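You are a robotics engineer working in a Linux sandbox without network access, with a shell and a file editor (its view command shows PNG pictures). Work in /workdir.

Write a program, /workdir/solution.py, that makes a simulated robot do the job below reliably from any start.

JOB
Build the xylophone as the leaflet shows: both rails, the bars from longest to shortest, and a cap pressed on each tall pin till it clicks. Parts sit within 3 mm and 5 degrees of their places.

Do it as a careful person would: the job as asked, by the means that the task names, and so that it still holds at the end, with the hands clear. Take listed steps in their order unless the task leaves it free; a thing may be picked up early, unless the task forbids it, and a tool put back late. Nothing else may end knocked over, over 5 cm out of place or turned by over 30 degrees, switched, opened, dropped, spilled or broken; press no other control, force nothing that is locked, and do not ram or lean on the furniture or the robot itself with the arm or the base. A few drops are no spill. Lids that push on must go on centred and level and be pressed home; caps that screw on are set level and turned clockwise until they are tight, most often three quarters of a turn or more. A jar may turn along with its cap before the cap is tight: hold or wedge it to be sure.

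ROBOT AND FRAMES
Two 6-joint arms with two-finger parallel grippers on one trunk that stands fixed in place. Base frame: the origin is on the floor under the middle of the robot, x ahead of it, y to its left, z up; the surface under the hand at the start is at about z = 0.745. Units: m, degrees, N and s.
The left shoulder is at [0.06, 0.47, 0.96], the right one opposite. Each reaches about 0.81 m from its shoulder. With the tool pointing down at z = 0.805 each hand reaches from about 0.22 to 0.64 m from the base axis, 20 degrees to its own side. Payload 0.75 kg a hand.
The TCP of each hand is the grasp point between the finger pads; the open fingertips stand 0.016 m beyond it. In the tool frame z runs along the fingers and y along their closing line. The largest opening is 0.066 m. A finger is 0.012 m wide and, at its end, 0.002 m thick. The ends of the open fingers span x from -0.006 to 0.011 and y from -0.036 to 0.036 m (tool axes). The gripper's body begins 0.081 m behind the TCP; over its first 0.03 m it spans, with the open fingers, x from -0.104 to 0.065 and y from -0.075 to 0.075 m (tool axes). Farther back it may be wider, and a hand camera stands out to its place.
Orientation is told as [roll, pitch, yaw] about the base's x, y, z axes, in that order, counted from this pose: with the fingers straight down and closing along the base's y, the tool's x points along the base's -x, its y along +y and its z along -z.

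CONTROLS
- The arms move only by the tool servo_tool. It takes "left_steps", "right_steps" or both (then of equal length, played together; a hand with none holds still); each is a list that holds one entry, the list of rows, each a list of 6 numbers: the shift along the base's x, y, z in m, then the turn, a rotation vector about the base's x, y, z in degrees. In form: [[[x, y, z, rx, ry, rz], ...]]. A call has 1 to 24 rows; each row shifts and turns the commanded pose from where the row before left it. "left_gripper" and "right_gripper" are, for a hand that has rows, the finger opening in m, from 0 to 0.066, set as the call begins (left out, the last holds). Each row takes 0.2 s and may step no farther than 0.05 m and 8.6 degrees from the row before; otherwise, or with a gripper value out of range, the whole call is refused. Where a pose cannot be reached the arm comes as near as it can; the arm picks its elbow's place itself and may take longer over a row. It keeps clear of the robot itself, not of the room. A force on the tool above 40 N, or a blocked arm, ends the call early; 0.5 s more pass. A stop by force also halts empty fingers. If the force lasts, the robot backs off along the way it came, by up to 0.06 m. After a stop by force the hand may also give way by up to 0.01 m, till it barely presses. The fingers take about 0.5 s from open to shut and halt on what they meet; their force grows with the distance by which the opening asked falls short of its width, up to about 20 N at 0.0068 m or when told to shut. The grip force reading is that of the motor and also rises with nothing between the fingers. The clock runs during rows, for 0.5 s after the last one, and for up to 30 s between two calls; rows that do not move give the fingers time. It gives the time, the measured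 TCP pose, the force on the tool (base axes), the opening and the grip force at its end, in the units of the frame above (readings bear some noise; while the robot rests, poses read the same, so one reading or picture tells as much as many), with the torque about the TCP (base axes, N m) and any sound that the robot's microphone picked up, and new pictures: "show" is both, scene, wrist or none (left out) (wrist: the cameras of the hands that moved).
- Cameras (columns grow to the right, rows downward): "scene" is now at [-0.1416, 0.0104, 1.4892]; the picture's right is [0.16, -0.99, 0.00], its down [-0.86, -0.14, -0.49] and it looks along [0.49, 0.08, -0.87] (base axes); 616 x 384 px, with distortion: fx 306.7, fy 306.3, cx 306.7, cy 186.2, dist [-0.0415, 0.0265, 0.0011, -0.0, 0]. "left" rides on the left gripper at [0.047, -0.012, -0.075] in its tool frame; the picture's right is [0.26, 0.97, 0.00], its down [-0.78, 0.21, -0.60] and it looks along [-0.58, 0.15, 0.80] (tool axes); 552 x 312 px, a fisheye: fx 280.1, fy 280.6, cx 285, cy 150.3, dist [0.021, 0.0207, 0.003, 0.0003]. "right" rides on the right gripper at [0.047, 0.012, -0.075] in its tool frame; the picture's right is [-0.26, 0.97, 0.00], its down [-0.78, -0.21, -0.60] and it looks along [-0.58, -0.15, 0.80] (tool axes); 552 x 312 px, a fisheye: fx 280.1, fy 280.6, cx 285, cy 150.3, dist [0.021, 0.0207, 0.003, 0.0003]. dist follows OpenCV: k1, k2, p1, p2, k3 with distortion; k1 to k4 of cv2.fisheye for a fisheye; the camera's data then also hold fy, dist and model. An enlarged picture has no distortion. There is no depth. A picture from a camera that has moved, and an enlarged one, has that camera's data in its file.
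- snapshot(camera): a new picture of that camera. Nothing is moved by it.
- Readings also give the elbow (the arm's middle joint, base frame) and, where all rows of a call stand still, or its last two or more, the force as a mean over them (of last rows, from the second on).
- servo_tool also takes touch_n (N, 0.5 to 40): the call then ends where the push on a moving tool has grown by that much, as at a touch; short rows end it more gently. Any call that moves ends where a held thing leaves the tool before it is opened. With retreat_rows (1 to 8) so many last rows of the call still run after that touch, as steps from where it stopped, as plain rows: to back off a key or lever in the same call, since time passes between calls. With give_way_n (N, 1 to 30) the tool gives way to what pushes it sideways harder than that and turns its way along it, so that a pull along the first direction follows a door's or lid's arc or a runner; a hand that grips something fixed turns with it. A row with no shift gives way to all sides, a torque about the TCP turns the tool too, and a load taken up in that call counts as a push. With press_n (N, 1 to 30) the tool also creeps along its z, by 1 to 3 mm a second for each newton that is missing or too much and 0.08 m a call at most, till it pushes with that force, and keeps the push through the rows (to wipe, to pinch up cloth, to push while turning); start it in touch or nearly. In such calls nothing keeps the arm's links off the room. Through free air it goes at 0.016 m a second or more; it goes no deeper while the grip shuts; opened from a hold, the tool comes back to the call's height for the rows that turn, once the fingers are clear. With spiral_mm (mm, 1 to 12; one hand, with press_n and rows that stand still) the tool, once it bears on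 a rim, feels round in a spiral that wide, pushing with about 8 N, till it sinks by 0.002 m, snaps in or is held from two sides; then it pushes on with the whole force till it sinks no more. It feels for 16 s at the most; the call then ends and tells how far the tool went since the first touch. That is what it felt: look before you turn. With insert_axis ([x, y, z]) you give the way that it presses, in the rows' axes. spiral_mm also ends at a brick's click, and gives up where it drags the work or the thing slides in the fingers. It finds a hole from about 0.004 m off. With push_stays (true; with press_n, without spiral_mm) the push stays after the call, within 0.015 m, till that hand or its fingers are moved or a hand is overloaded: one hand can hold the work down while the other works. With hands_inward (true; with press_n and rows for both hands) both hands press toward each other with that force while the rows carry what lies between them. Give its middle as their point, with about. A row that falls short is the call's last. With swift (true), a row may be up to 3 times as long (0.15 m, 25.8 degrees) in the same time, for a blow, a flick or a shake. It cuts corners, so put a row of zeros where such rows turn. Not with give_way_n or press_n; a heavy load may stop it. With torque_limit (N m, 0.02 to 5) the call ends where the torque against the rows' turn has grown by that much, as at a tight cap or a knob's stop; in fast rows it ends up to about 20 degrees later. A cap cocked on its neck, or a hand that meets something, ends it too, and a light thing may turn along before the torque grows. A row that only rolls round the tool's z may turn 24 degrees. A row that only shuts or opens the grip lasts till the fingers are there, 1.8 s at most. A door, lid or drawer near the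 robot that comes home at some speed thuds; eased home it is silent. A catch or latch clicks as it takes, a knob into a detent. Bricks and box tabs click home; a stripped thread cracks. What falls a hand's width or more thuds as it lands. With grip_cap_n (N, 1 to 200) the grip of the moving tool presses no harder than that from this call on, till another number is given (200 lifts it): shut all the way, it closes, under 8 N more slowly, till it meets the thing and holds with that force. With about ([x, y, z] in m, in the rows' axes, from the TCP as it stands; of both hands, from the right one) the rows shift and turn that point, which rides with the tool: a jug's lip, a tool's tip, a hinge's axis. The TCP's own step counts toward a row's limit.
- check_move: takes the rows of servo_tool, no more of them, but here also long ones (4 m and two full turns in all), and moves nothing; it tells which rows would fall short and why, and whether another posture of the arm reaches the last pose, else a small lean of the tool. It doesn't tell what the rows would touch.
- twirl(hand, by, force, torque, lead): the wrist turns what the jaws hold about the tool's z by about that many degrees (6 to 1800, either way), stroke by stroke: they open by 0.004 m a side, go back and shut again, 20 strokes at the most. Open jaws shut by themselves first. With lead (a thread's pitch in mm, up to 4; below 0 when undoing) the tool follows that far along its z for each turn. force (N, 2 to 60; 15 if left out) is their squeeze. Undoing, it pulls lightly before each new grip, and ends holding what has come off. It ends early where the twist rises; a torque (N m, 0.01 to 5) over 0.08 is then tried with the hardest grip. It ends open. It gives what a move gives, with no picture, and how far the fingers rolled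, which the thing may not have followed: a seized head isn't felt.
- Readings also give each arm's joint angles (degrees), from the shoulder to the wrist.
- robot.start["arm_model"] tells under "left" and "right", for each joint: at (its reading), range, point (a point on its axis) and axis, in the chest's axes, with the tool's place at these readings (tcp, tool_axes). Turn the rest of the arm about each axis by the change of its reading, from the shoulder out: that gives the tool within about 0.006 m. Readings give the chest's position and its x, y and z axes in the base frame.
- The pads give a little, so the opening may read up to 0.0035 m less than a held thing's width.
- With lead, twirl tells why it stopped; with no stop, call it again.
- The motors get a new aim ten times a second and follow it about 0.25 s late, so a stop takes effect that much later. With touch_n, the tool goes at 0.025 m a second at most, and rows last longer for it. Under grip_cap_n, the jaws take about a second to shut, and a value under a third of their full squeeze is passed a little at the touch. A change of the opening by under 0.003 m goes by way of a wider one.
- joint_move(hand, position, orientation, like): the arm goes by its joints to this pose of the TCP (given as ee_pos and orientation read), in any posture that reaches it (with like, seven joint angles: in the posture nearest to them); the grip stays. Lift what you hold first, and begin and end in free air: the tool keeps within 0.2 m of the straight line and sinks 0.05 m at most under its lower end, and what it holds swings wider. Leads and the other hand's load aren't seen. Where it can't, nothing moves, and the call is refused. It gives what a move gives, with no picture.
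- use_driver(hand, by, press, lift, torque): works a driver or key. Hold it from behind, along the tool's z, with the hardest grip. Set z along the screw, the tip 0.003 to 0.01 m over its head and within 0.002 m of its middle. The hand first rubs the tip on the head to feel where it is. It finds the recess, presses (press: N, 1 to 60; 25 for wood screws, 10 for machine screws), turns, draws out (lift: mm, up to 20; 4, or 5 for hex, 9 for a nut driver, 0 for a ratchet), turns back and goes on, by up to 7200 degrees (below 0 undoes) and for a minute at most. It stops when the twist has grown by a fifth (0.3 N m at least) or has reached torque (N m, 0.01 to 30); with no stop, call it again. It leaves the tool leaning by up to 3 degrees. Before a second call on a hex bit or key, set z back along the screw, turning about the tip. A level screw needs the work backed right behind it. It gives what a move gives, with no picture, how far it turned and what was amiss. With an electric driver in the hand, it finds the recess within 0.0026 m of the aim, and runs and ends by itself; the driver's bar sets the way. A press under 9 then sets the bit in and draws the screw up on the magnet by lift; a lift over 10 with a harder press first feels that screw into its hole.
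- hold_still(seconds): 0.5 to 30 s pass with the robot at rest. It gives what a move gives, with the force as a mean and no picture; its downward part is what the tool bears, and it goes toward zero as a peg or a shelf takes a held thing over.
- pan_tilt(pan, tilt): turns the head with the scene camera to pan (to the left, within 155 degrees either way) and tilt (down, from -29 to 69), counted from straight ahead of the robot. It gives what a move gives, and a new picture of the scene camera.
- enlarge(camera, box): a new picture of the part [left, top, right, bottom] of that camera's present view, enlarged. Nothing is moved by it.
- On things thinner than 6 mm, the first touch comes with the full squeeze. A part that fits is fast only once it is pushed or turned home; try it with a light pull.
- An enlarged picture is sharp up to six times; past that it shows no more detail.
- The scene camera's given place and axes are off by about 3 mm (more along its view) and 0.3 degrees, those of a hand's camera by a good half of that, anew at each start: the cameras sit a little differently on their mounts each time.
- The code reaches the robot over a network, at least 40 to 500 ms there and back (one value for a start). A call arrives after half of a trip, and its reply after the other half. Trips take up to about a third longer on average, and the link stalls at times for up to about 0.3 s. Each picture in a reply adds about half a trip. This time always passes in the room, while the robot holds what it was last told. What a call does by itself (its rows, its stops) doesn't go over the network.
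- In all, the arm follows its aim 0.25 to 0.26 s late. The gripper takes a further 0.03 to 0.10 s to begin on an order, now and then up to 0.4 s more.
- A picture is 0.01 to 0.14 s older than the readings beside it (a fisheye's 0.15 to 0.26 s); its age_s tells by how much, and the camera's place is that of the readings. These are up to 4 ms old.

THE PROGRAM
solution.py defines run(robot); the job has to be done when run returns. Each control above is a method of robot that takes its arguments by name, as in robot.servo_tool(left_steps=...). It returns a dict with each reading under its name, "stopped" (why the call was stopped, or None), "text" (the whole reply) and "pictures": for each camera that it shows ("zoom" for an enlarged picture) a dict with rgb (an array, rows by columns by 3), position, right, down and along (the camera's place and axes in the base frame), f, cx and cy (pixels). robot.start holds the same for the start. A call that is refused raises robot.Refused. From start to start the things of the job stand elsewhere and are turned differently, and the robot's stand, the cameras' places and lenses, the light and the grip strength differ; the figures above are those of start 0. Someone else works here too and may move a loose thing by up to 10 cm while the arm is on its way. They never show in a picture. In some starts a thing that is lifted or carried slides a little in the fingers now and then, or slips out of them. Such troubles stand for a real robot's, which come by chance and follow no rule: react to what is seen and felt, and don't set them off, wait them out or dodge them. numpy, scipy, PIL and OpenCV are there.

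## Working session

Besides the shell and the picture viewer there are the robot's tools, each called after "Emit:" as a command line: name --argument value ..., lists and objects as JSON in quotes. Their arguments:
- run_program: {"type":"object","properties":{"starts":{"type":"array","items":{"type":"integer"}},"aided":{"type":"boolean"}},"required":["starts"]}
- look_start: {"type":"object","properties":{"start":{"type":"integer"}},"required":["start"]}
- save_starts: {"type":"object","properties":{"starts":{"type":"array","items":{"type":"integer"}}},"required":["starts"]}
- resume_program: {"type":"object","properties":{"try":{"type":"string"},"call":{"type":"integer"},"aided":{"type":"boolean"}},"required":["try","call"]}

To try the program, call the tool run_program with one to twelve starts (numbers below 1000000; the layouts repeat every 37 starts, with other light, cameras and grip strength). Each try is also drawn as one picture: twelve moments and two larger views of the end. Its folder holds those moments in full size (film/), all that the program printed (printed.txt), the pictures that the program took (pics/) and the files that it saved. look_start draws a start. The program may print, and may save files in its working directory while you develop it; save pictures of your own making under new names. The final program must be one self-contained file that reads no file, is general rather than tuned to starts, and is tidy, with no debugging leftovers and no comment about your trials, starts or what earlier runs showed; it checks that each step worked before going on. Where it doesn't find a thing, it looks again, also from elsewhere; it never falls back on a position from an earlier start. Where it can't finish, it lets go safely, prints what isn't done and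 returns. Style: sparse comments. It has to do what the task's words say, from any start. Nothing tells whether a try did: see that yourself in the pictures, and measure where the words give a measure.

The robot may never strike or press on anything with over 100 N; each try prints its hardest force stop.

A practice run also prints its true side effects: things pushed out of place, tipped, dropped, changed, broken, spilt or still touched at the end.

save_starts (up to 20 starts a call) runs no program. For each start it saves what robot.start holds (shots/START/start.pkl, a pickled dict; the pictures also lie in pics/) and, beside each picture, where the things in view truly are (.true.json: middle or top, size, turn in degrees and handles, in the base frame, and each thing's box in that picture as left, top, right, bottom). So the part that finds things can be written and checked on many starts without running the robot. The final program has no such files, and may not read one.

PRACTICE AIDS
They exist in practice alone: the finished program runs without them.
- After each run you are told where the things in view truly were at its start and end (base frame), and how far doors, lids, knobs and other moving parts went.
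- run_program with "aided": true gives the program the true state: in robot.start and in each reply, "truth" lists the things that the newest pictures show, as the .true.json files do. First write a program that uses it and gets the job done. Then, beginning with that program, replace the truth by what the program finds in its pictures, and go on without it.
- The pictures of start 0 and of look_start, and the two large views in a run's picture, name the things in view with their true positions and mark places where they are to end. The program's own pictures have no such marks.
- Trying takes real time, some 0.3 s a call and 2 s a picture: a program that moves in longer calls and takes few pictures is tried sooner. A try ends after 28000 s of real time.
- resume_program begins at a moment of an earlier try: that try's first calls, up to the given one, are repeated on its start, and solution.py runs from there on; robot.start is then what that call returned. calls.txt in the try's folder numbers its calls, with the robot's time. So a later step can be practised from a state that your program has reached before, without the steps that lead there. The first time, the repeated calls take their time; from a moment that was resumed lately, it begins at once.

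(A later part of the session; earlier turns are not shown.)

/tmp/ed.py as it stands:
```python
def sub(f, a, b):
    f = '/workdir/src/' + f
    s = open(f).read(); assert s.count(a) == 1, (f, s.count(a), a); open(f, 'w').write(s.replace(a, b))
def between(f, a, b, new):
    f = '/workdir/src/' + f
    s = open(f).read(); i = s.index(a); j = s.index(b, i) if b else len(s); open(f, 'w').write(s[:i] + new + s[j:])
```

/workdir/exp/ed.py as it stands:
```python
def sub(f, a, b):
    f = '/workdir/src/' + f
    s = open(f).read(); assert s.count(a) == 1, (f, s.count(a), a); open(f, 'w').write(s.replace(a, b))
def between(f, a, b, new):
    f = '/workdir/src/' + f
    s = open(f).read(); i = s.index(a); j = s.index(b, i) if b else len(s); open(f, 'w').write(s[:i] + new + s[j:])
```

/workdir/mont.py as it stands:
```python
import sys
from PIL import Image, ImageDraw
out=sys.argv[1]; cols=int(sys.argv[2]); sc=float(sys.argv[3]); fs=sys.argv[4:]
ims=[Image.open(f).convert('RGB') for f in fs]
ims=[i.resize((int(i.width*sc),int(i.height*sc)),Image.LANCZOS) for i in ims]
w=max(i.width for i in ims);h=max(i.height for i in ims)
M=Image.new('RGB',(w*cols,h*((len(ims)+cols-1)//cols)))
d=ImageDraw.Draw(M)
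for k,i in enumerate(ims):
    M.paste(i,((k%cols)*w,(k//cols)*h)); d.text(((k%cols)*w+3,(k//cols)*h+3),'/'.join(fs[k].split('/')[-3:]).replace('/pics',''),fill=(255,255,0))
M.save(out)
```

```bash
cd /workdir; for s in 5 9 12 14 18 19; do echo "== $s"; grep -E 'TROUBLE|DONE|FAILED|END|no route|Error' runs/027_start$s/log.txt | cut -c1-150 | uniq -c; grep '!!' runs/027_start$s/log.txt | cut -c1-100 | sed 's/[0-9.]\+/N/g' | sort | uniq -c; done
```

```text
== 5
      1 TROUBLE the fingers are stopped on their way down
      1 TROUBLE the part slipped out of the fingers
      8 TROUBLE the next part is not found or not in reach
      1 FAILED troubles 10 steps 13
      1 END calls 257 clock 384.10 real 819.02 cpu 70.60
      2    !! stopped in row N (left hand): it sank and bears again, or is held from two sides; the commande
      1    !! stopped in row N (left hand): the held thing left the tool; the commanded pose is now the mea
== 9
      1 TROUBLE bar 5 does not go onto its pins
      3   no route
      1 TROUBLE the right arm does not get there
      3   no route
      1 TROUBLE the right arm does not get there
      3   no route
      1 TROUBLE the right arm does not get there
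      3   no route
      1 TROUBLE the right arm does not get there
      3   no route
      1 TROUBLE the right arm does not get there
      3   no route
      1 TROUBLE the right arm does not get there
      3   no route
      1 TROUBLE the right arm does not get there
      3   no route
      1 TROUBLE the right arm does not get there
      3   no route
      1 TROUBLE the right arm does not get there
      3   no route
      1 END calls 300 clock 603.30 real 1146.40 cpu 71.12
      2    !! None None ['right hand out of reach, approached as far as the arm can: row N (row N: joint N a
      1    !! stopped in row N (left hand): it sank and bears again, or is held from two sides; the commande
      1    !! stopped in row N (right hand): it sank and bears again, or is held from two sides; the command
== 12
      1 TROUBLE the maple rail is not seen in its seat
      9 TROUBLE the next part is not found or not in reach
      1 FAILED troubles 10 steps 10
      1 END calls 141 clock 179.60 real 389.20 cpu 46.87
      1    !! stopped in row N (left hand): it sank and bears again, or is held from two sides; the commande
== 14
      1 TROUBLE the fingers are stopped on their way down
      1 TROUBLE the next part is not found or not in reach
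      1 DONE troubles 2 steps 27
      1 END calls 652 clock 1050.70 real 2133.33 cpu 110.64
      1    !! None pop []
      7    !! None snap []
      3    !! stopped in row N (left hand): it sank and bears again, or is held from two sides; the commande
      4    !! stopped in row N (right hand): it sank and bears again, or is held from two sides; the command
== 18
      1 TROUBLE bar 3 is not where it was
      1 TROUBLE the fingers are stopped on their way down
      1 DONE troubles 2 steps 22
      1 END calls 610 clock 1132.50 real 2085.89 cpu 84.61
      6    !! None snap []
      5    !! stopped in row N (left hand): it sank and bears again, or is held from two sides; the commande
      5    !! stopped in row N (right hand): it sank and bears again, or is held from two sides; the command
== 19
      1 TROUBLE a cap is not seen in the fingers
      3   no route
      1 TROUBLE the left arm does not get there
      1 TROUBLE a cap does not click home
      2 TROUBLE a cap is not seen in the fingers
      1 DONE troubles 5 steps 23
      1 END calls 791 clock 1219.00 real 2423.50 cpu 98.04
      6    !! None snap []
      7    !! stopped in row N (left hand): it sank and bears again, or is held from two sides; the commande
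      3    !! stopped in row N (right hand): it sank and bears again, or is held from two sides; the command
```

View /workdir/runs/027_start14/film.png

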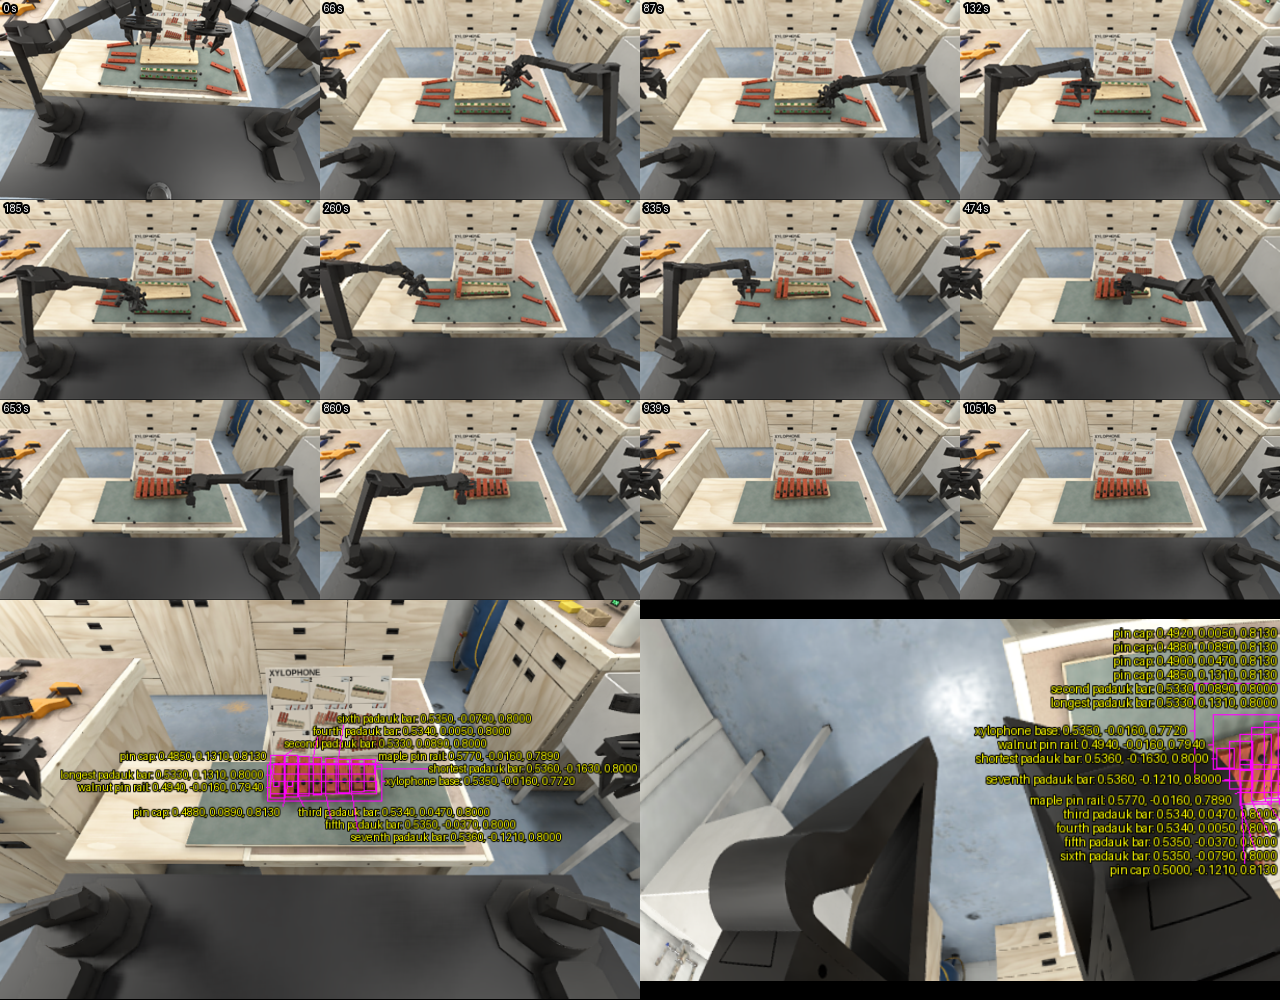

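```bash
cd /workdir && cat > exp/wr.py <<'E'
import numpy as np,glob,sys
np.set_printoptions(precision=2,suppress=True,linewidth=200)
for f in sorted(glob.glob('runs/%s_*/lead.txt'%sys.argv[1]))[:4]:
    R=[l.split() for l in open(f)]
    for h in('left','right'):
        D=np.array([[float(x) for x in r[2:]] for r in R if r[0]=='drive' and r[1]==h and r[4]=='1'])
        if len(D)<20: continue
        lag,st=D[:,3:9],D[:,9:15]; o=[]
        for j in range(6):
            c=np.polyfit(st[:,j],lag[:,j],1); o.append('%.2f%+.2f r%.2f/%.2f'%(c[0],c[1],(lag[:,j]-np.polyval(c,st[:,j])).std(),lag[:,j].std()))
        print(f[9:16],h[0],len(D),' | '.join(o))
for f in sorted(glob.glob('runs/%s_*/lead.txt'%sys.argv[1]))[:1]:
    R=[l.split() for l in open(f)]
    for i,r in enumerate(R):
        if r[0]=='feel':
            for x in R[i-1:i+3]: v=np.array(x[5:],float); print(x[:5],v[:6],v[6:12],v[18:])
            print()
E
python3 exp/wr.py 027; grep -h -m1 'sank' runs/027_start5/log.txt; grep -h 'left the tool' runs/027_start5/log.txt
```

```text
start12 l 33 0.16+0.01 r0.23/0.25 | 0.74+0.47 r0.67/0.71 | -0.17+0.06 r0.95/0.96 | -0.04-0.02 r0.21/0.21 | 0.05-0.00 r0.44/0.46 | 0.57+0.17 r0.32/0.37
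start14 l 263 0.22+0.00 r0.30/0.32 | 1.18+0.25 r0.61/0.81 | 0.55+0.11 r0.40/0.54 | 0.24-0.02 r0.32/0.36 | 0.02-0.03 r0.32/0.32 | 0.66+0.03 r0.38/0.43
start14 r 203 0.26-0.00 r0.30/0.31 | 1.30+0.20 r0.56/0.73 | 0.50+0.10 r0.34/0.43 | 0.21+0.02 r0.36/0.38 | 0.05-0.01 r0.30/0.32 | 0.56+0.07 r0.40/0.44
start18 l 239 0.13-0.01 r0.30/0.30 | 1.36+0.23 r0.65/0.87 | 0.49+0.10 r0.59/0.65 | 0.21-0.00 r0.36/0.38 | 0.03-0.02 r0.41/0.42 | 0.64+0.02 r0.40/0.47
start18 r 195 0.24-0.04 r0.29/0.30 | 0.98+0.31 r0.64/0.76 | 0.42+0.09 r0.48/0.55 | 0.08+0.02 r0.34/0.35 | 0.03-0.05 r0.34/0.35 | 0.72+0.01 r0.38/0.45
start19 l 375 0.13-0.02 r0.34/0.34 | 1.28+0.26 r0.70/1.09 | 0.66+0.21 r0.55/0.73 | 0.38-0.09 r0.39/0.51 | 0.04-0.03 r0.46/0.47 | 0.46-0.00 r0.37/0.39
start19 r 197 0.22+0.02 r0.24/0.26 | 1.15+0.29 r0.56/0.74 | 0.53+0.10 r0.35/0.49 | 0.19+0.03 r0.30/0.32 | 0.02-0.02 r0.31/0.31 | 0.59+0.02 r0.36/0.39
['drive', 'left', '42', '1', '1'] [-0.06 -0.25  2.65 -0.26 -1.22  0.72] [ 0.67 -0.15 -0.98 -0.56 -5.9   0.27] [-18.7  11.1   4.6]
['feel', 'left', '43', '1', '1'] [-0.    1.38  0.67  0.31  0.04  0.  ] [-0.39  0.43  0.64  0.34  2.59  0.23] [ 8.3 -4.7  0.7]
['drive', 'left', '45', '1', '1'] [-0.18  0.99  1.31 -0.04 -0.68  0.31] [ 1.01 -0.6  -1.06 -0.53 -5.06 -0.2 ] [-16.4   8.4   0. ]
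['drive', 'left', '47', '1', '1'] [ 0.4   0.75  2.21 -0.04 -0.75  0.36] [ 1.18 -0.43 -0.87 -0.16 -4.94 -0.4 ] [-15.8   7.6   0.5]

   !! stopped in row 2 (left hand): it sank and bears again, or is held from two sides; the commanded pose is now the measured one None []
   !! stopped in row 11 (left hand): the held thing left the tool; the commanded pose is now the measured one None []
```

```bash
cd /workdir && grep -n -B26 -A3 -m1 TROUBLE runs/027_start12/log.txt | cut -c1-190
```

```text
44-base 0.59 37 0.11 woo:0.59 [-0.6 0.0 0.7 0.0 0.0 0.1] sd [1.4 1.1 1.2 0.3]
45-  pic 10 base
46-  misses [2.8 5.7 11.8 2.8 6.0 13.9]
47-  hover 16.79 [5.6 9.6 45.0 5.6 7.9 49.2]
48-held 0.64 186 0.58 bra:0.78 gre:0.72 hol:0.69 map:0.38 [-0.0 -0.5 0.3 -1.0 0.2 -0.3] gap 17.40
49-base 0.57 36 0.13 dow:0.00 woo:0.58 [-0.7 0.4 0.9 0.0 0.0 -0.0] sd [1.3 1.1 1.4 0.3]
50-  pic 11 base
51-  misses [5.9 9.9 45.1 5.9 7.2 47.8]
52-  hover 17.82 [5.9 9.9 45.1 5.9 7.2 47.8]
53-  thread [0.1 0.7 7.4 0.1 1.5 8.0]
54-held 0.66 193 0.64 bra:0.88 gre:0.86 hol:1.00 map:0.06 [0.0 -0.0 -0.2 -0.2 -0.1 0.1] gap 17.40
55-base 0.59 37 0.09 woo:0.59 [0.7 -0.2 -1.0 0.0 -0.0 0.1] sd [1.4 1.1 1.2 0.3]
56-  pic 12 base
57-  misses [-0.0 -0.1 8.1 -0.1 0.8 9.2]
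58-held 0.67 198 0.62 bra:0.91 gre:0.88 hol:0.79 map:0.09 [-0.0 0.1 -0.1 0.3 0.8 0.3] gap 17.40
59-base 0.58 37 0.11 woo:0.58 [0.1 -0.1 -0.2 0.0 -0.0 0.0] sd [1.5 1.1 1.2 0.3]
60-  pic 13 base
61-  misses [0.6 2.0 7.1 0.6 5.0 5.3]
62-held 0.59 174 0.61 bra:0.84 gre:0.78 hol:0.64 map:0.03 [-0.0 0.1 0.0 0.2 1.1 0.2] gap 17.40
63-base 0.59 37 0.11 woo:0.59 [0.1 0.0 -0.0 -0.0 -0.0 -0.1] sd [1.5 1.1 1.2 0.3]
64-  pic 14 base
65-  misses [1.6 3.0 7.1 1.6 5.4 5.4]
66-base 0.60 40 0.19 woo:0.60 [-0.4 0.8 0.8 0.0 0.0 0.1] sd [1.4 0.9 1.4 0.3]
67-  pic 15 base
68-check 0.01 4 bra:0.00 gre:0.00 hol:0.08 map:0.04 [1.0 0.1 9.1 1.0 0.2 10.3]
69-  pic 16 check
70:TROUBLE the maple rail is not seen in its seat
71-travel left 20 [-0.5 0.5 4.3 -0.2 0.2 -0.4]
72-survey 17 loose; 8 caps ['the maple rail']
73-  pic 17 survey
```

```bash
cd /workdir && sed -n 14,43p runs/027_start12/log.txt | cut -c1-170; R=runs/027_start12; python3 mont.py /tmp/m.png 3 0.8 $R/d007.jpg $R/d009.jpg $R/d011.jpg $R/d012.jpg $R/d014.jpg $R/d016.jpg
```

```text
orient 0.89 922 [-1.2 -0.3 -0.9 -0.0 0.1 0.1] True [1.0 0.2 -0.2 -3.0 -0.4 0.4] [-2.8 -0.4 0.5]
  pic 4 orient
travel left 27 [1.4 -0.0 -0.5 -0.0 0.1 0.2]
orient 0.90 569 [0.3 0.1 -0.1 -0.0 -0.1 0.3] True
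  near the walnut rail 0.90 182 [-0.1 0.4 0.3 -1.1 0.1 -0.1]
sight the maple rail 0.94 274 0.40 bra:0.84 gre:0.95 hol:1.00 map:0.99 [-0.1 -0.5 0.1 -0.9 0.1 -0.2]
  pic 5 sight the maple rail
  at grip 1.28 [1.1 0.1 0.6 -0.3 0.1 -0.1]
  gripped 17.40 [1.3 -0.9 0.8 -0.1 -0.1 0.2]
held 0.88 253 0.55 bra:0.88 gre:0.89 hol:0.46 map:0.92 [0.3 0.7 0.2 0.1 0.0 -0.1] gap 17.40
  pic 6 held
travel left 10 [2.0 0.1 0.6 -0.1 -0.1 0.5]
held 0.61 175 0.60 bra:0.89 gre:0.78 hol:0.77 map:0.05 [-0.0 -0.0 0.1 -0.0 -0.1 -0.1] gap 17.40
base 1.00 61 0.15 woo:1.00 [0.5 -0.1 0.0 0.0 0.0 -0.1] sd [0.4 1.1 0.6 0.2]
  pic 7 base
  misses [-2.0 -0.8 29.4 -2.1 1.5 30.5]
  hover 5.19 [-2.0 -0.8 29.4 -2.1 1.5 30.5]
held 0.57 162 0.59 bra:0.84 gre:0.72 hol:0.77 map:0.05 [0.0 -0.0 0.0 -0.0 0.0 -0.0] gap 17.40
base 1.00 61 0.15 woo:1.00 [-0.0 -0.0 0.0 0.0 0.0 -0.0] sd [0.4 1.0 0.6 0.2]
  pic 8 base
  misses [-2.1 -0.8 29.4 -2.1 1.5 30.5]
  hover 6.10 [-2.1 -0.8 29.4 -2.1 1.5 30.5]
  thread [5.0 5.3 13.5 5.0 3.6 15.5]
   !! stopped in row 2 (left hand): it sank and bears again, or is held from two sides; the commanded pose is now the measured one None []
  felt [4.4 13.3 0.7 3.9 7.0 16.9] [8.3 -4.7 0.7]
held 0.65 189 0.61 bra:0.93 gre:0.83 hol:1.00 map:0.04 [-0.1 0.1 0.3 -0.2 0.9 -0.5] gap 17.40
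base 0.55 35 0.11 woo:0.55 [-4.7 0.0 6.1 -0.0 0.0 -0.1] sd [3.6 2.2 2.8 0.4]
  pic 9 base
  misses [-0.5 4.9 -4.4 -0.9 -2.7 7.6]
held 0.62 182 0.57 bra:0.84 gre:0.65 hol:0.54 map:0.42 [-0.0 0.7 -0.1 1.7 -0.0 0.1] gap 17.40
```

View /tmp/m.png

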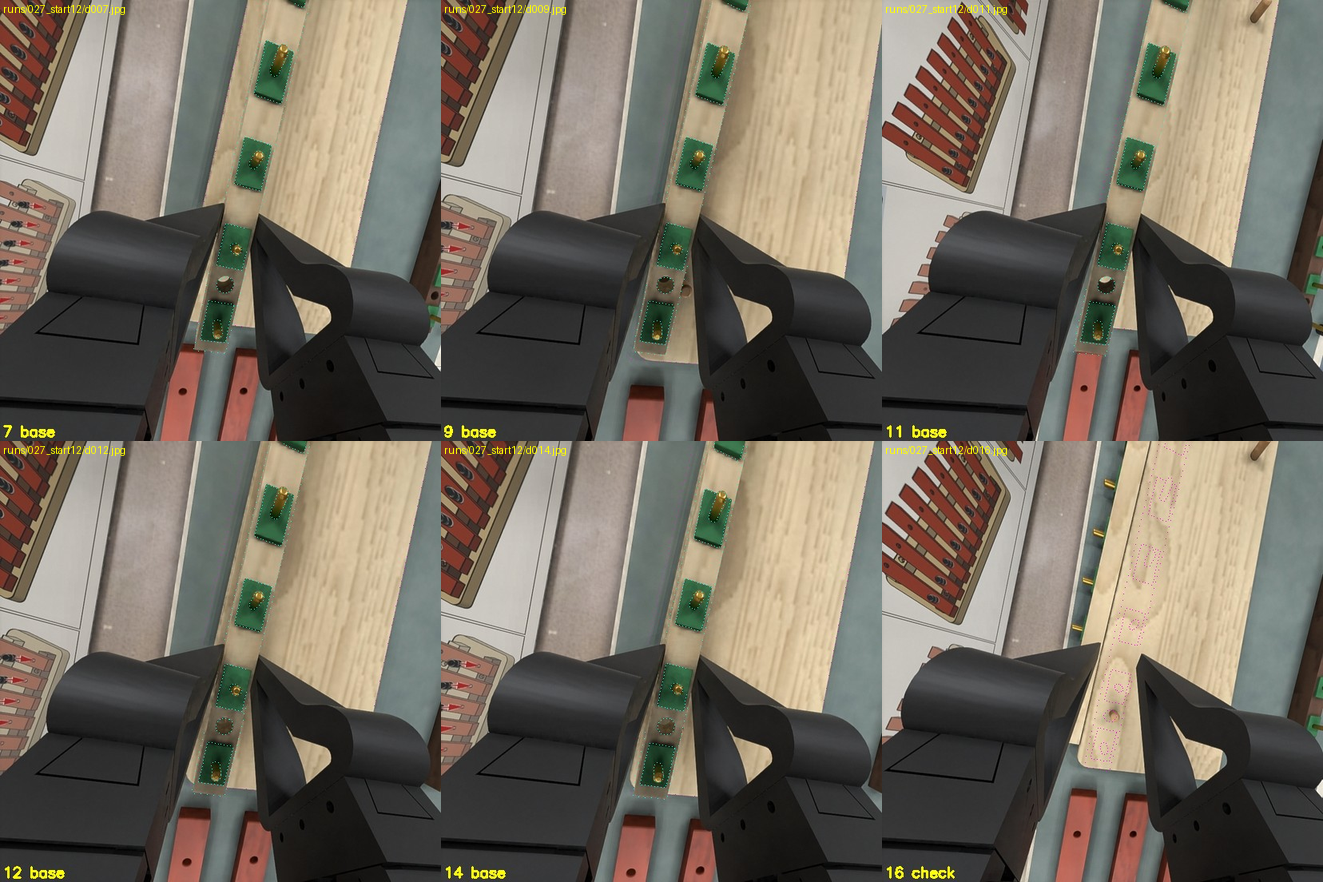

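```bash
cd /workdir && awk '/MOVE bar 5/{f=1} f{print} /no route/{if(f)exit}' runs/027_start9/log.txt | grep -v -E '^  pic|^base' | cut -c1-150 | head -70
```

```text
MOVE bar 5 right from 0.543,-0.261,0.756 t0 to seat u-40 z9 l25 c1 gap38 call179 t366
travel left 26 [-0.8 0.4 -0.7 -0.0 -0.1 -0.2]
travel right 26 [-1.1 -0.4 0.2 -0.1 -0.1 0.0]
fingers 0.88 86 [48.3 11.5 -74.7]
orient 0.75 779 [0.3 -9.9 -2.7 1.0 2.0 -1.8] True [-1.2 -0.3 0.4 2.2 0.2 -0.2] [1.6 -1.4 1.6]
travel right 32 [-0.5 -0.5 -0.4 0.1 -0.0 -0.1]
orient 0.77 591 [-1.6 -1.3 -0.0 -0.1 0.7 0.6] True [-0.8 -0.1 0.1 2.1 0.6 0.2] [3.9 -4.2 2.2]
travel right 24 [-0.3 1.1 -1.0 0.0 -0.2 0.1]
orient 0.78 430 [0.1 -1.0 0.2 -0.2 -0.1 0.3] True [-0.7 -0.1 0.1 2.0 0.6 0.2] [4.3 -4.7 2.4]
travel right 26 [-1.1 0.0 0.5 -0.2 0.0 -0.1]
orient 0.76 247 [3.2 -1.0 -1.4 0.4 0.7 -0.1] True
  near bar 8 1.00 70 [0.6 1.7 0.2 0.3 0.0 -0.0]
sight bar 5 1.00 90 0.17 hol:1.00 red:1.00 [1.0 1.7 0.6 0.0 0.2 0.0]
  at grip 1.10 [0.7 0.2 1.0 0.2 -0.0 -0.1]
  gripped 25.30 [1.2 0.4 1.2 0.1 0.1 -0.3]
held 0.89 81 0.37 hol:0.62 red:1.00 [-0.5 -0.2 -0.2 0.5 -0.5 0.1] gap 25.30
travel right 42 [1.4 -2.6 -3.5 0.9 0.3 -0.1]
held 0.92 83 0.41 hol:0.76 red:0.98 [0.2 -0.1 0.2 0.5 0.5 0.1] gap 25.30
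  misses [-0.3 -2.6 32.2 -0.3 -3.1 31.0]
  hover 1.39 [0.5 0.8 28.0 0.5 0.7 28.5]
held 0.94 84 0.48 hol:0.88 red:0.97 [0.2 -0.0 0.1 0.4 0.3 0.1] gap 25.30
  misses [0.5 0.6 28.2 0.5 0.4 28.3]
  hover 0.82 [-0.5 0.6 24.0 -0.5 0.7 23.5]
  thread [3.6 1.5 19.0 3.6 1.5 20.4]
   !! stopped in row 2 (right hand): it sank and bears again, or is held from two sides; the commanded pose is now the measured one None []
  felt [0.9 -0.2 0.3 0.8 -0.3 2.3] [-7.7 -12.2 0.9]
held 0.85 78 0.26 hol:0.70 red:0.91 [-0.9 -0.1 1.0 0.1 -3.2 -0.3] gap 25.30
  misses [0.1 -0.2 1.2 -0.2 -1.0 7.9]
held 0.92 85 0.44 hol:0.78 red:0.98 [0.3 0.0 -0.5 0.2 -0.1 -0.0] gap 25.30
  misses [0.5 1.2 9.1 0.5 1.4 10.2]
   !! None None ['right hand out of reach, approached as far as the arm can: row 9 (row 9: joint 2 at its en']
  sway 2.50 [2.7 2.7 30.3 2.7 1.3 30.6]
held 0.92 85 0.43 hol:0.81 red:0.97 [0.3 0.0 -0.7 0.2 -0.3 0.0] gap 25.30
  misses [3.2 2.7 29.5 3.2 1.5 30.0]
  hover 11.17 [-5.7 -9.1 19.8 -5.7 -9.5 17.5]
held 0.97 89 0.45 hol:0.96 red:0.97 [-0.0 0.1 0.1 0.3 0.1 -0.0] gap 25.30
  misses [-5.3 -9.1 19.8 -5.4 -9.5 17.3]
  hover 6.73 [-3.9 -4.6 18.1 -3.9 -4.9 17.0]
  thread [0.4 0.4 13.6 0.4 0.5 13.5]
held 0.97 89 0.47 hol:0.93 red:0.98 [0.1 0.0 0.7 0.2 0.3 0.0] gap 25.30
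  misses [0.2 0.8 15.0 0.2 0.9 14.5]
  sway 0.00 [2.7 2.8 19.1 2.7 3.2 21.0]
held 0.97 89 0.54 hol:0.96 red:0.97 [0.2 -0.0 0.3 0.2 0.7 0.1] gap 25.30
  misses [3.0 2.7 19.2 3.0 3.3 20.1]
  hover 3.52 [-1.0 -1.1 19.6 -1.0 -0.9 19.4]
held 0.98 90 0.40 hol:0.96 red:0.98 [-0.1 0.0 -0.0 0.2 -0.2 -0.0] gap 25.30
  misses [-0.9 -1.4 18.9 -0.9 -1.4 18.8]
  hover 3.04 [-0.9 -1.4 18.9 -0.9 -1.4 18.8]
  thread [0.7 -0.5 15.6 0.7 -1.4 15.6]
held 0.96 88 0.41 hol:0.89 red:0.98 [-0.2 0.0 -0.2 0.2 -0.4 -0.1] gap 25.30
  misses [0.5 -0.1 15.4 0.5 -1.2 15.9]
  sway 0.00 [-0.8 -0.5 5.3 -0.8 -0.4 6.2]
held 0.92 85 0.38 hol:0.81 red:0.97 [-0.1 -0.0 0.1 0.2 -0.2 0.0] gap 25.30
  misses [-0.7 -0.5 5.4 -0.7 -0.5 6.6]
held 0.96 88 0.46 hol:0.89 red:0.98 [0.2 0.0 -0.1 0.1 0.1 -0.0] gap 25.30
  misses [3.0 0.8 30.2 3.0 0.6 31.2]
  hover 11.93 [-9.1 -7.5 30.3 -9.1 -7.2 28.3]
held 0.90 82 0.34 hol:0.74 red:0.97 [-0.1 0.0 -0.1 0.1 -0.1 0.0] gap 25.30
  misses [-9.9 -8.1 31.5 -9.9 -8.1 29.4]
  hover 13.21 [-8.5 -9.9 20.3 -8.5 -9.6 18.1]
  thread [-5.5 -6.4 27.9 -5.5 -6.3 26.9]
   !! None None ['right hand out of reach, approached as far as the arm can: row 2 (row 2: joint 2 at its en']
  felt [-2.4 -2.6 19.0 -2.5 -4.4 20.1] [-5.8 -10.0 10.0]
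held 0.99 90 0.43 hol:1.00 red:0.98 [0.5 0.0 0.2 0.1 0.7 0.1] gap 25.30
  misses [-2.5 -2.6 19.4 -2.5 -4.3 19.7]
TROUBLE bar 5 does not go onto its pins
  no route
```

```bash
cd /workdir && cat > exp/wr2.py <<'E'
import numpy as np,glob,sys
np.set_printoptions(precision=2,suppress=True,linewidth=200)
A=[];B=[];F=[];L=[]
for f in sorted(glob.glob('runs/%s_*/lead.txt'%sys.argv[1])):
    R=[l.split() for l in open(f)]; since=False
    for i,r in enumerate(R):
        v=np.array(r[5:],float)
        if r[0]=='feel': since=True; F.append(v); continue
        if r[4]=='0' : since=False; continue
        if since and R[i-1][0]=='feel': A.append(np.r_[v,R[i-1][5:11]].astype(float))
        elif not since: (L if r[3]=='1' else B).append(v)
        if r[3]=='0': since=False
A,B,F,L=map(np.array,(A,B,F,L))
print('feel lag',F[:,:6].mean(0),'strain',F[:,6:12].mean(0),F[:,6:12].std(0))
for j in range(6):
    ok=np.abs(B[:,j])<2; c=np.polyfit(B[ok,6+j],B[ok,j],1); c2=np.polyfit(L[:,6+j],L[:,j],1)
    print(j,'free',c,'loaded',c2,'res %.2f'%(L[:,j]-np.polyval(c2,L[:,6+j])).std(),'after feel offset %.2f sd %.2f'%(np.median(A[:,j]-np.polyval(c,A[:,6+j])),(A[:,j]-np.polyval(c,A[:,6+j])).std()), 'lag %.2f'%np.median(A[:,j]))
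print(len(A))
E
python3 exp/wr2.py 027; grep -h -A5 '  felt' runs/027_start1[489]/log.txt | grep -E 'felt|misses|press 9|sway' | cut -c1-80 | head -50;  grep -h -A12 '  felt' runs/027_start1[489]/log.txt | grep -E 'felt|misses|sway' | cut -c1-60 | head -30 | tail -1
```

```text
feel lag [0.   1.23 0.63 0.   0.04 0.  ] strain [ 0.05  0.25  0.1   0.06 -0.15 -0.05] [0.51 0.51 0.64 0.85 2.02 0.28]
0 free [ 0.22 -0.  ] loaded [0.16 0.04] res 0.26 after feel offset 0.02 sd 0.36 lag 0.01
1 free [1.19 0.18] loaded [0.84 0.58] res 0.47 after feel offset 1.09 sd 0.69 lag 0.74
2 free [0.48 0.06] loaded [0.51 0.19] res 0.50 after feel offset 0.40 sd 0.64 lag 0.41
3 free [ 0.02 -0.  ] loaded [0.39 0.01] res 0.35 after feel offset 0.02 sd 0.42 lag 0.02
4 free [ 0.02 -0.04] loaded [0.05 0.  ] res 0.44 after feel offset 0.04 sd 0.48 lag -0.02
5 free [0.62 0.02] loaded [0.6  0.04] res 0.38 after feel offset 0.02 sd 0.40 lag 0.04
40
  felt [-0.8 0.4 -0.5 -0.9 1.8 3.1] [-5.6 -2.0 1.3]
  misses [-0.8 0.8 0.2 -0.8 1.7 -0.2]
  felt [-2.0 0.3 0.9 -2.3 0.2 8.4] [-1.7 2.8 1.0]
  misses [-0.8 -0.1 0.9 -1.3 0.7 10.4]
  sway 2.50 [2.1 -2.3 10.5 2.1 -2.1 10.7]
  felt [-0.8 -0.4 -1.0 -0.9 -0.2 2.2] [12.6 -10.5 6.1]
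  misses [-1.1 -0.6 -0.1 -1.2 0.6 3.1]
  felt [-0.8 -1.6 0.7 -0.9 -0.4 2.9] [-0.4 0.0 2.4]
  misses [0.0 -0.9 0.6 -0.5 0.2 9.5]
  sway 2.50 [2.2 1.7 12.4 2.2 1.5 12.8]
  felt [1.1 0.5 0.1 1.1 -0.1 0.1] [-1.3 -1.1 1.1]
  misses [0.5 0.5 -0.2 0.5 -0.3 0.5]
  felt [2.0 0.6 -1.1 2.0 -0.2 -0.5] [-3.9 0.6 8.9]
  misses [1.0 0.9 -0.5 1.0 -0.3 -0.3]
  felt [1.9 -0.1 -0.5] [-4.7 -3.8 0.1]
  felt [0.1 0.3 0.4] [-3.2 2.6 1.1]
  press 9 [-1.2 0.2 1.6] [-4.9 5.8 3.0]
  felt [0.3 0.1 1.7] [-3.2 5.6 -0.4]
  felt [-1.4 1.8 -1.9 -1.5 1.5 6.3] [-3.6 -1.9 1.0]
  misses [-1.1 0.7 -0.5 -1.1 0.6 -0.6]
  felt [-0.8 0.5 -1.0 -1.0 2.9 10.6] [-4.1 3.0 -0.1]
  misses [-0.7 0.2 0.8 -0.7 0.7 1.6]
  felt [-0.2 -0.4 1.9 -0.2 0.4 3.5] [-1.3 1.4 1.9]
  misses [-0.5 -0.8 0.9 -0.5 0.2 2.5]
  felt [-4.2 -3.8 20.2 -4.3 -6.6 23.3] [-7.2 4.4 11.2]
  misses [-5.1 -4.0 20.0 -5.2 -6.9 21.8]
  felt [-1.0 0.6 0.3 -1.1 1.8 4.1] [14.4 -16.2 5.3]
  misses [-1.2 -0.3 -0.5 -1.2 0.9 2.1]
  felt [-0.2 -1.5 0.3 -0.2 -0.1 2.1] [-2.2 -3.5 0.4]
  misses [-0.2 -1.4 1.1 -0.5 -0.1 7.2]
  felt [-1.0 -0.3 -0.5 -1.1 -1.1 2.9] [13.5 12.3 8.1]
  misses [-1.3 0.1 -1.0 -1.4 0.5 1.8]
  felt [0.7 0.5 0.5 0.7 0.3 0.8] [-2.6 -1.8 2.3]
  misses [2.1 0.4 1.4 1.9 0.4 6.4]
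  felt [0.9 0.8 -0.5 0.9 0.6 0.1] [-2.4 -1.7 0.6]
  misses [-0.1 0.5 -0.6 -0.1 0.1 0.9]
  felt [0.9 -0.2 -0.6] [-4.1 -4.6 -1.8]
  felt [-0.5 0.4 -0.2] [-7.8 7.5 -2.5]
  felt [0.4 -1.5 2.4] [0.9 -3.5 1.6]
  press 9 [-0.1 0.5 3.6] [-6.5 9.6 3.6]
  felt [-0.4 -0.4 3.8] [-4.1 1.7 1.3]
  press 9 [-0.5 -0.5 4.3] [-5.2 4.8 2.7]
  felt [0.4 0.6 -1.6 0.0 -0.1 12.6] [-6.2 -3.0 0.2]
  misses [-0.7 0.6 0.1 -0.7 0.9 -0.5]
  felt [-0.2 0.4 0.0 -0.2 0.9 1.3] [-1.7 -2.0 0.5]
  misses [-0.5 0.2 -0.3 -0.6 0.2 0.8]
  felt [-1.1 -1.3 5.4 -1.2 0.6 7.4] [-0.9 -1.4 -1.1]
  misses [-1.2 -1.4 4.6 -1.4 0.3 9.9]
  sway 2.50 [2.5 1.1 13.0 2.5 1.0 11.1]
  felt [12.0 5.4 4.5] [-12.3 6.8 8.4]
  misses [-5.1 -4.0 20.0 -5.2 -6.9 21.8]
```

```bash
cd /workdir && for s in 5 14 18; do echo == $s; grep -B11 -A1 'TROUBLE the fingers are stopped' runs/027_start$s/log.txt | cut -c1-150; done;  grep -B16 -A8 'TROUBLE the part slipped' runs/027_start5/log.txt | cut -c1-150
```

```text
== 5
travel left 32 [1.6 -1.5 -1.2 0.5 0.6 0.1]
orient 0.63 504 [-0.1 -0.1 -0.8 -0.7 0.5 -0.6] True [1.1 0.1 -0.3 -3.8 1.9 0.8] [4.4 2.4 2.5]
  pic 13 orient
travel left 24 [-0.5 0.8 0.1 0.2 -0.2 0.1]
orient 0.64 431 [1.3 1.5 -0.8 -0.3 -0.3 -0.5] True [1.0 0.1 -0.2 -3.8 1.8 0.8] [5.4 4.0 2.0]
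  pic 14 orient
travel left 27 [0.6 1.2 0.8 -0.3 0.1 0.0]
orient 0.80 378 [-1.2 -3.0 0.0 -0.5 -0.4 -0.8] True
sight the walnut rail 0.85 260 0.44 bra:0.86 gre:0.95 hol:1.00 wal:0.68 [-0.8 1.3 0.7 0.0 -0.2 0.4]
  pic 15 sight the walnut rail
  at grip 2.85 [2.0 -2.2 -0.6 0.6 0.4 0.2]
TROUBLE the fingers are stopped on their way down
travel left 23 [0.4 0.3 0.5 0.1 0.3 -0.1]
== 14
travel left 33 [-1.0 1.1 0.3 0.0 -0.0 -0.0]
orient 0.83 660 [-3.5 -1.6 -1.4 0.5 0.8 -1.0] True [-0.3 0.8 -1.1 2.5 2.3 0.0] [6.1 -2.1 0.5]
  pic 13 orient
travel left 24 [-1.3 -0.7 -0.7 0.3 0.2 0.1]
orient 0.74 573 [-0.3 -0.5 -0.1 -0.1 -0.0 -0.1] True [-0.3 0.8 -1.1 2.5 2.3 0.1] [5.9 -2.1 0.4]
  pic 14 orient
travel left 27 [0.1 -0.4 -0.4 0.1 0.1 -0.0]
orient 0.69 274 [1.3 -0.1 0.0 -0.2 0.0 -0.4] True
sight the walnut rail 0.81 246 0.44 bra:0.79 gre:0.92 hol:1.00 wal:0.63 [0.2 -0.6 -0.1 -0.1 0.2 0.3]
  pic 15 sight the walnut rail
  at grip 2.78 [0.3 2.6 -0.3 -0.7 0.0 0.0]
TROUBLE the fingers are stopped on their way down
travel left 23 [-0.6 0.8 0.5 0.0 0.0 0.1]
== 18
  pic 114 check
  base shift 1.76
MOVE a cap left from 0.327,-0.096,0.756 t0 to seat u-2 z10 l30 c0 gap26 call455 t882
travel right 27 [1.0 -1.5 0.1 0.2 0.1 0.2]
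travel left 27 [-1.6 4.1 3.1 -0.1 -0.1 0.0]
orient 0.96 44 [-1.0 0.9 2.6 -0.0 -0.9 -0.0] False
  pic 115 orient
  cap [98.1] tilt 0.00 level 756.00 -1.09
sight a cap 1.00 44 0.27 bla:1.00 [-0.3 1.3 -0.3 -0.0 -0.0 -0.0]
  pic 116 sight a cap
  at grip 2.69 [-1.8 2.1 0.1 -0.3 -0.4 -0.1]
TROUBLE the fingers are stopped on their way down
travel left 27 [-1.6 0.1 -0.0 -0.1 0.4 -0.2]
  misses [-0.9 -0.9 0.9 -0.9 -0.7 1.4]
base 0.78 282 0.48 bra:0.97 gre:0.83 hol:0.84 map:0.26 wal:0.89 woo:0.38 [-0.5 -0.4 -0.2 -0.0 0.0 0.1] sd [0.3 0.3 0.5 0.1]
  pic 41 base
check 0.92 92 hol:0.71 red:0.99 [1.1 0.2 0.8 1.1 0.3 1.1]
  pic 42 check
  base shift 3.42
MOVE bar 2 left from 0.480,0.274,0.756 t0 to seat u-47 z9 l30 c0 gap38 call168 t317
travel left 34 [-0.6 0.1 -0.0 0.1 -0.1 0.1]
orient 0.90 212 [-2.0 -1.3 -1.7 -0.0 -0.0 -0.2] True
sight bar 2 1.00 95 0.21 hol:1.00 red:1.00 [-0.6 0.9 0.5 -0.6 0.1 0.1]
  pic 43 sight bar 2
  at grip 1.37 [-0.5 1.2 -0.0 -0.5 0.1 -0.1]
  gripped 25.40 [0.2 0.6 -0.5 -0.4 0.2 -0.3]
held 0.99 88 0.30 hol:1.00 red:0.98 [0.4 -0.6 0.9 0.8 0.5 0.4] gap 25.40
  pic 44 held
   !! stopped in row 11 (left hand): the held thing left the tool; the commanded pose is now the measured one None []
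TROUBLE the part slipped out of the fingers
travel left 15 [1.1 -1.7 1.6 -0.4 0.2 0.5]
survey 15 loose; 9 caps ['bar 2']
  pic 45 survey
TROUBLE the next part is not found or not in reach
survey 15 loose; 9 caps ['bar 2']
  pic 46 survey
TROUBLE the next part is not found or not in reach
survey 14 loose; 8 caps ['bar 2']
```

```bash
cd /workdir && python3 - <<'E'
import cv2, numpy as np
a=cv2.imread('runs/027_start5/d045.jpg'); b=cv2.imread('runs/027_start12/d017.jpg'); print(a.shape)
cv2.imwrite('/tmp/m.png',np.vstack([a[100:700,250:1450],b[80:420,700:1900]]))
E
```

```text
(750, 2400, 3)
```

View /tmp/m.png

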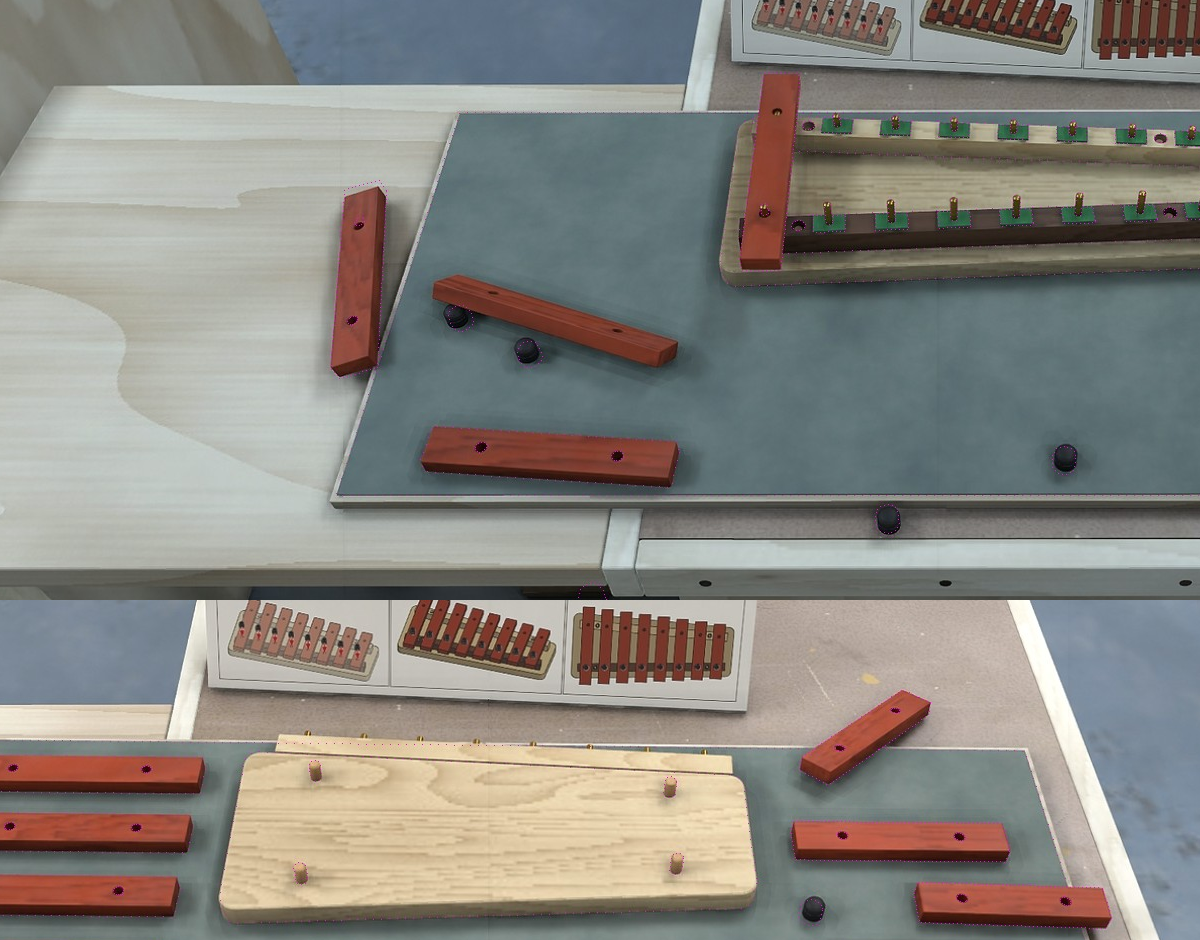

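```bash
cd /workdir && awk '/MOVE a cap/{f=1} f{print}' runs/027_start19/log.txt | grep -E 'MOVE|TROUBLE|thread|felt|press|snap|pop|check 0|check 1|no route|  pin|no click|held\?' | cut -c1-95 | sed 's/ None snap.*/snap/; s/ call.*//' | awk '{printf "%s%s", (/MOVE|TROUBLE/?"\n":" |"), $0}' | sed 's/  */ /g' | cut -c1-1500
```

```text
MOVE a cap right from 0.309,-0.452,0.745 t0 to seat u-2 z10 l30 c0 gap26 | pin 0.65 11 0.49 [0.6 -0.3 -0.0 0.0 0.0 0.0] | thread [1.0 -0.5 2.7] | press 9 [0.3 -0.6 2.1] [4.4 3.3 10.8] | !!snap | press 13 [0.4 -0.1 1.2] [-1.1 -1.8 14.2] |check 1.00 47 bla:1.00 [0.2 0.7 1.2]
MOVE a cap right from 0.582,-0.386,0.756 t0 to seat u-2 z10 l30 c0 gap26 | pin 0.65 11 0.42 [-0.2 -0.0 0.0 -0.0 -0.0 0.0] | thread [0.4 -0.1 2.5] | !!snap | press 9 [0.5 -0.1 1.3] [4.9 3.3 11.5] |check 0.94 45 bla:0.94 [0.5 0.4 1.0]
MOVE a cap right from 0.687,-0.347,0.745 t0 to seat u-2 z10 l30 c0 gap26 | pin 0.62 10 0.41 [-0.4 0.1 0.0 -0.0 -0.0 0.0] | thread [-0.2 0.0 3.6] | press 9 [-0.5 -0.6 0.9] [-1.9 -4.6 10.5] | !!snap | press 13 [-0.3 -0.2 0.1] [4.3 3.0 11.9] |check 0.92 44 bla:0.92 [0.1 1.4 1.4]
MOVE a cap left from 0.298,-0.065,0.745 t0 to 0.39,-0.01,0 u-3 z10 l7 c5 gap26
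MOVE a cap left from 0.386,-0.013,0.756 t0 to seat u-2 z10 l30 c0 gap26 | pin 0.25 4 0.37 [0.0 0.6 -0.0 -0.0 -0.0 0.0] | thread [5.6 -6.0 7.7] | felt [12.0 5.4 4.5] [-12.3 6.8 8.4] | press 9 [-0.5 5.1 4.3] [9.5 -13.7 7.0] | press 13 [-0.8 5.3 4.3] [8.6 -12.0 17.0] | press 16 [-1.1 5.5 4.3] [-3.4 -2.2 18.3] | press 20 [-1.5 5.6 4.0] [-1.4 -4.2 22.2] | press 24 [-2.9 5.3 3.0] [-12.5 4.6 23.4] | press 28 [-2.9 5.3 2.9] [-11.7 4.8 28.5] | pic 118 no click | pic 121 held?
TROUBLE a cap is not seen in the fingers | no route | no route | no route
TROUBLE the left arm does not get there
MOVE a cap left from 0.391,0.277,0.756 t0 to seat u-2 z10 l30 c0 gap26 | pin 0.59 10 0.52 [0.3 -0.4 0.0 0.0 -0.0 -0.0] | thread [2.9 -2.0 7.8] | felt [9.9 -1.7 1.7] [0.2 -0.3 1.6] | press 9 [-0.7 -0.4 1.9] [-1.3 1.4 4.1] | press 13 [-0.4 -0.1 1.9] [-0.1 -0.2 7.3] | press 16 [0.3 -0.2 1.6] [5.8 -5.8 11.5] | press 20 [-0.4 0.1 1.6] [1.2 0.4 12.9] | press 24 [-1.7 0.1 0.8] [8.7 -7.0 18.0] | press 28 [-3.2 -0.2 -2.0] [0.0 0.1 17.4] | pic 126 no click | pin 0.00 0 9.00 [0.0 0.0 -0.0 0.0 0.0 0.0] | thread [2.3 -0.3 6.0] | felt [7.2 0.2 -0.5] [-1.6 2.3 1.0] | press 9 [-0.3 0.6 0.2] [-2.4 2.3 3.6] | press 13 [-1.1 0.4 -0.3] [10.2 -8.5 -1.1] | press 16 [-0.9 1.7 -0.4] [-0.2 2.9 7.1] | press 20 [-1.1 1.5 -0.8] [5.9 -2.9 12.9] | press 24 [-1.2 1.7 -1.3] [3.1 0.4 12.9] | press 28 [-1.2 1.8 -1.4] [4.0 -1.2 17.7] | pic 129 no click | pin 0.50 4 0.15 [-0.6 -0.8 0.0 0.0 -0.0 -0.0] | thread [0.9 0.1 5.2] | felt [-2.0 -1.4 -0.8] [-1.4 1.7 2.0] | press 9 [-0.5 0.2 -0.2] [-1.8 3.2 3.4] | press 13 [-0.7 0.2 -0.8] [1.8 1.0 6.3] | press 16 [-1.0 0.5 -0.8] [4.2 -2.0 7.9] | press 20 [-0.8 0.4 -1.0] [3.1 0.0 10.5] | press 24 [-0.5 0.6 -1.1] [4.5 -3.1 15.4] | press 28 [-0.8 1.2 -1.3] [9.1 -6.3 18.6] | pic 132 no click | pin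 0.00 0 9.00 [0.0 0.0 -0.0 0.0 0.0 -0.0] | thread [1.7 -0.9 5.1] | felt [-1.3 -0.9 0.1] [0.2 0.3 1.0] | press 9 [0.4 -1.0 -0.1] [0.3 -1.4 -1.5] | press 13 [0.1 -0.0 -0.3] [2.7 -2.2 9.3] | press 16 [-0.3 0.1 -0.5] [3.2 0.4 11.8] | press 20 [0.2 -0.0 -0.6] [2.8 -2.8 15.7] | press 24 [-
TROUBLE a cap does not click home
MOVE a cap left from 0.319,0.211,0.756 t0 to seat u-2 z10 l30 c0 gap26 | pin 0.71 12 0.71 [0.1 0.4 -0.0 -0.0 -0.0 0.0] | thread [3.6 -2.1 7.8] | felt [-1.0 -0.1 1.6] [-0.7 1.6 0.9] | press 9 [0.0 -0.1 2.2] [-5.8 7.2 4.6] | press 13 [-0.3 -0.5 1.4] [4.2 -2.8 8.3] | press 16 [-0.2 0.0 1.2] [5.6 -3.6 9.8] | !!snap | press 20 [-0.2 0.0 0.4] [0.2 0.4 13.3] |check 1.00 30 bla:1.00 [0.9 0.4 1.2]
MOVE a cap left from 0.417,0.186,0.756 t0 to seat u-2 z10 l30 c0 gap26 | pin 0.59 10 0.72 [-0.4 0.5 -0.0 0.0 0.0 0.0] | thread [-0.9 -0.1 3.4] | press 9 [-0.8 0.1 1.4] [-4.2 4.7 8.0] | !!snap | press 13 [-0.4 -0.3 0.4] [2.6 -2.4 11.3] |check 0.87 41 bla:0.87 [0.7 0.8 3.7]
MOVE a cap left from 0.319,0.102,0.756 t0 to seat u-2 z10 l30 c0 gap26 | pin 0.38 6 0.65 [-0.0 0.3 -0.0 0.0 0.0 -0.0] | thread [0.1 0.1 2.6] | !!snap | press 9 [-0.0 0.3 1.0] [2.8 -4.0 14.5] |check 0.85 40 bla:0.85 [0.7 0.6 2.3]
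MOVE a cap left from 0.425,-0.012,0.756 t0 to seat u-2 z10 l30 c0 gap26 | pic 152 held?
TROUBLE a cap is not seen in the fingers
MOVE a cap left from 0.426,-0.014,0.756 t0 to seat u-2 z10 l30 c0 gap26 | pic 156 held?
TROUBLE a cap is not seen in the fingers
MOVE a cap left from 0.425,-0.014,0.756 t0 to seat u-2 z10 l30 c0 gap26 | pin 0.53 9 0.64 [0.2 -0.4 0.0 -0.0 -0.0 -0.0] | thread [-0.9 1.1 5.1] | !! stopped in row 2 (left hand): it sank and bears again, or is held from two sides; the com | felt [0.5 1.9 2.7] [12.1 -9.7 1.6] |check 1.00 41 bla:1.00 [0.4 1.1 2.4]
MOVE a cap left from 0.384,-0.015,0.756 t0 to seat u-2 z10 l30 c0 gap26 | pin 0.50 8 0.40 [0.4 0.5 -0.0 0.0 -0.0 -0.0] | thread [-0.5 -4.2 8.1] | !! stopped in row 2 (left hand): it sank and bears again, or is held from two sides; the com | felt [-0.5 -0.1 1.5] [-0.7 -0.5 0.8] |check 1.00 24 bla:1.00 [0.2 0.5 0.7]
```

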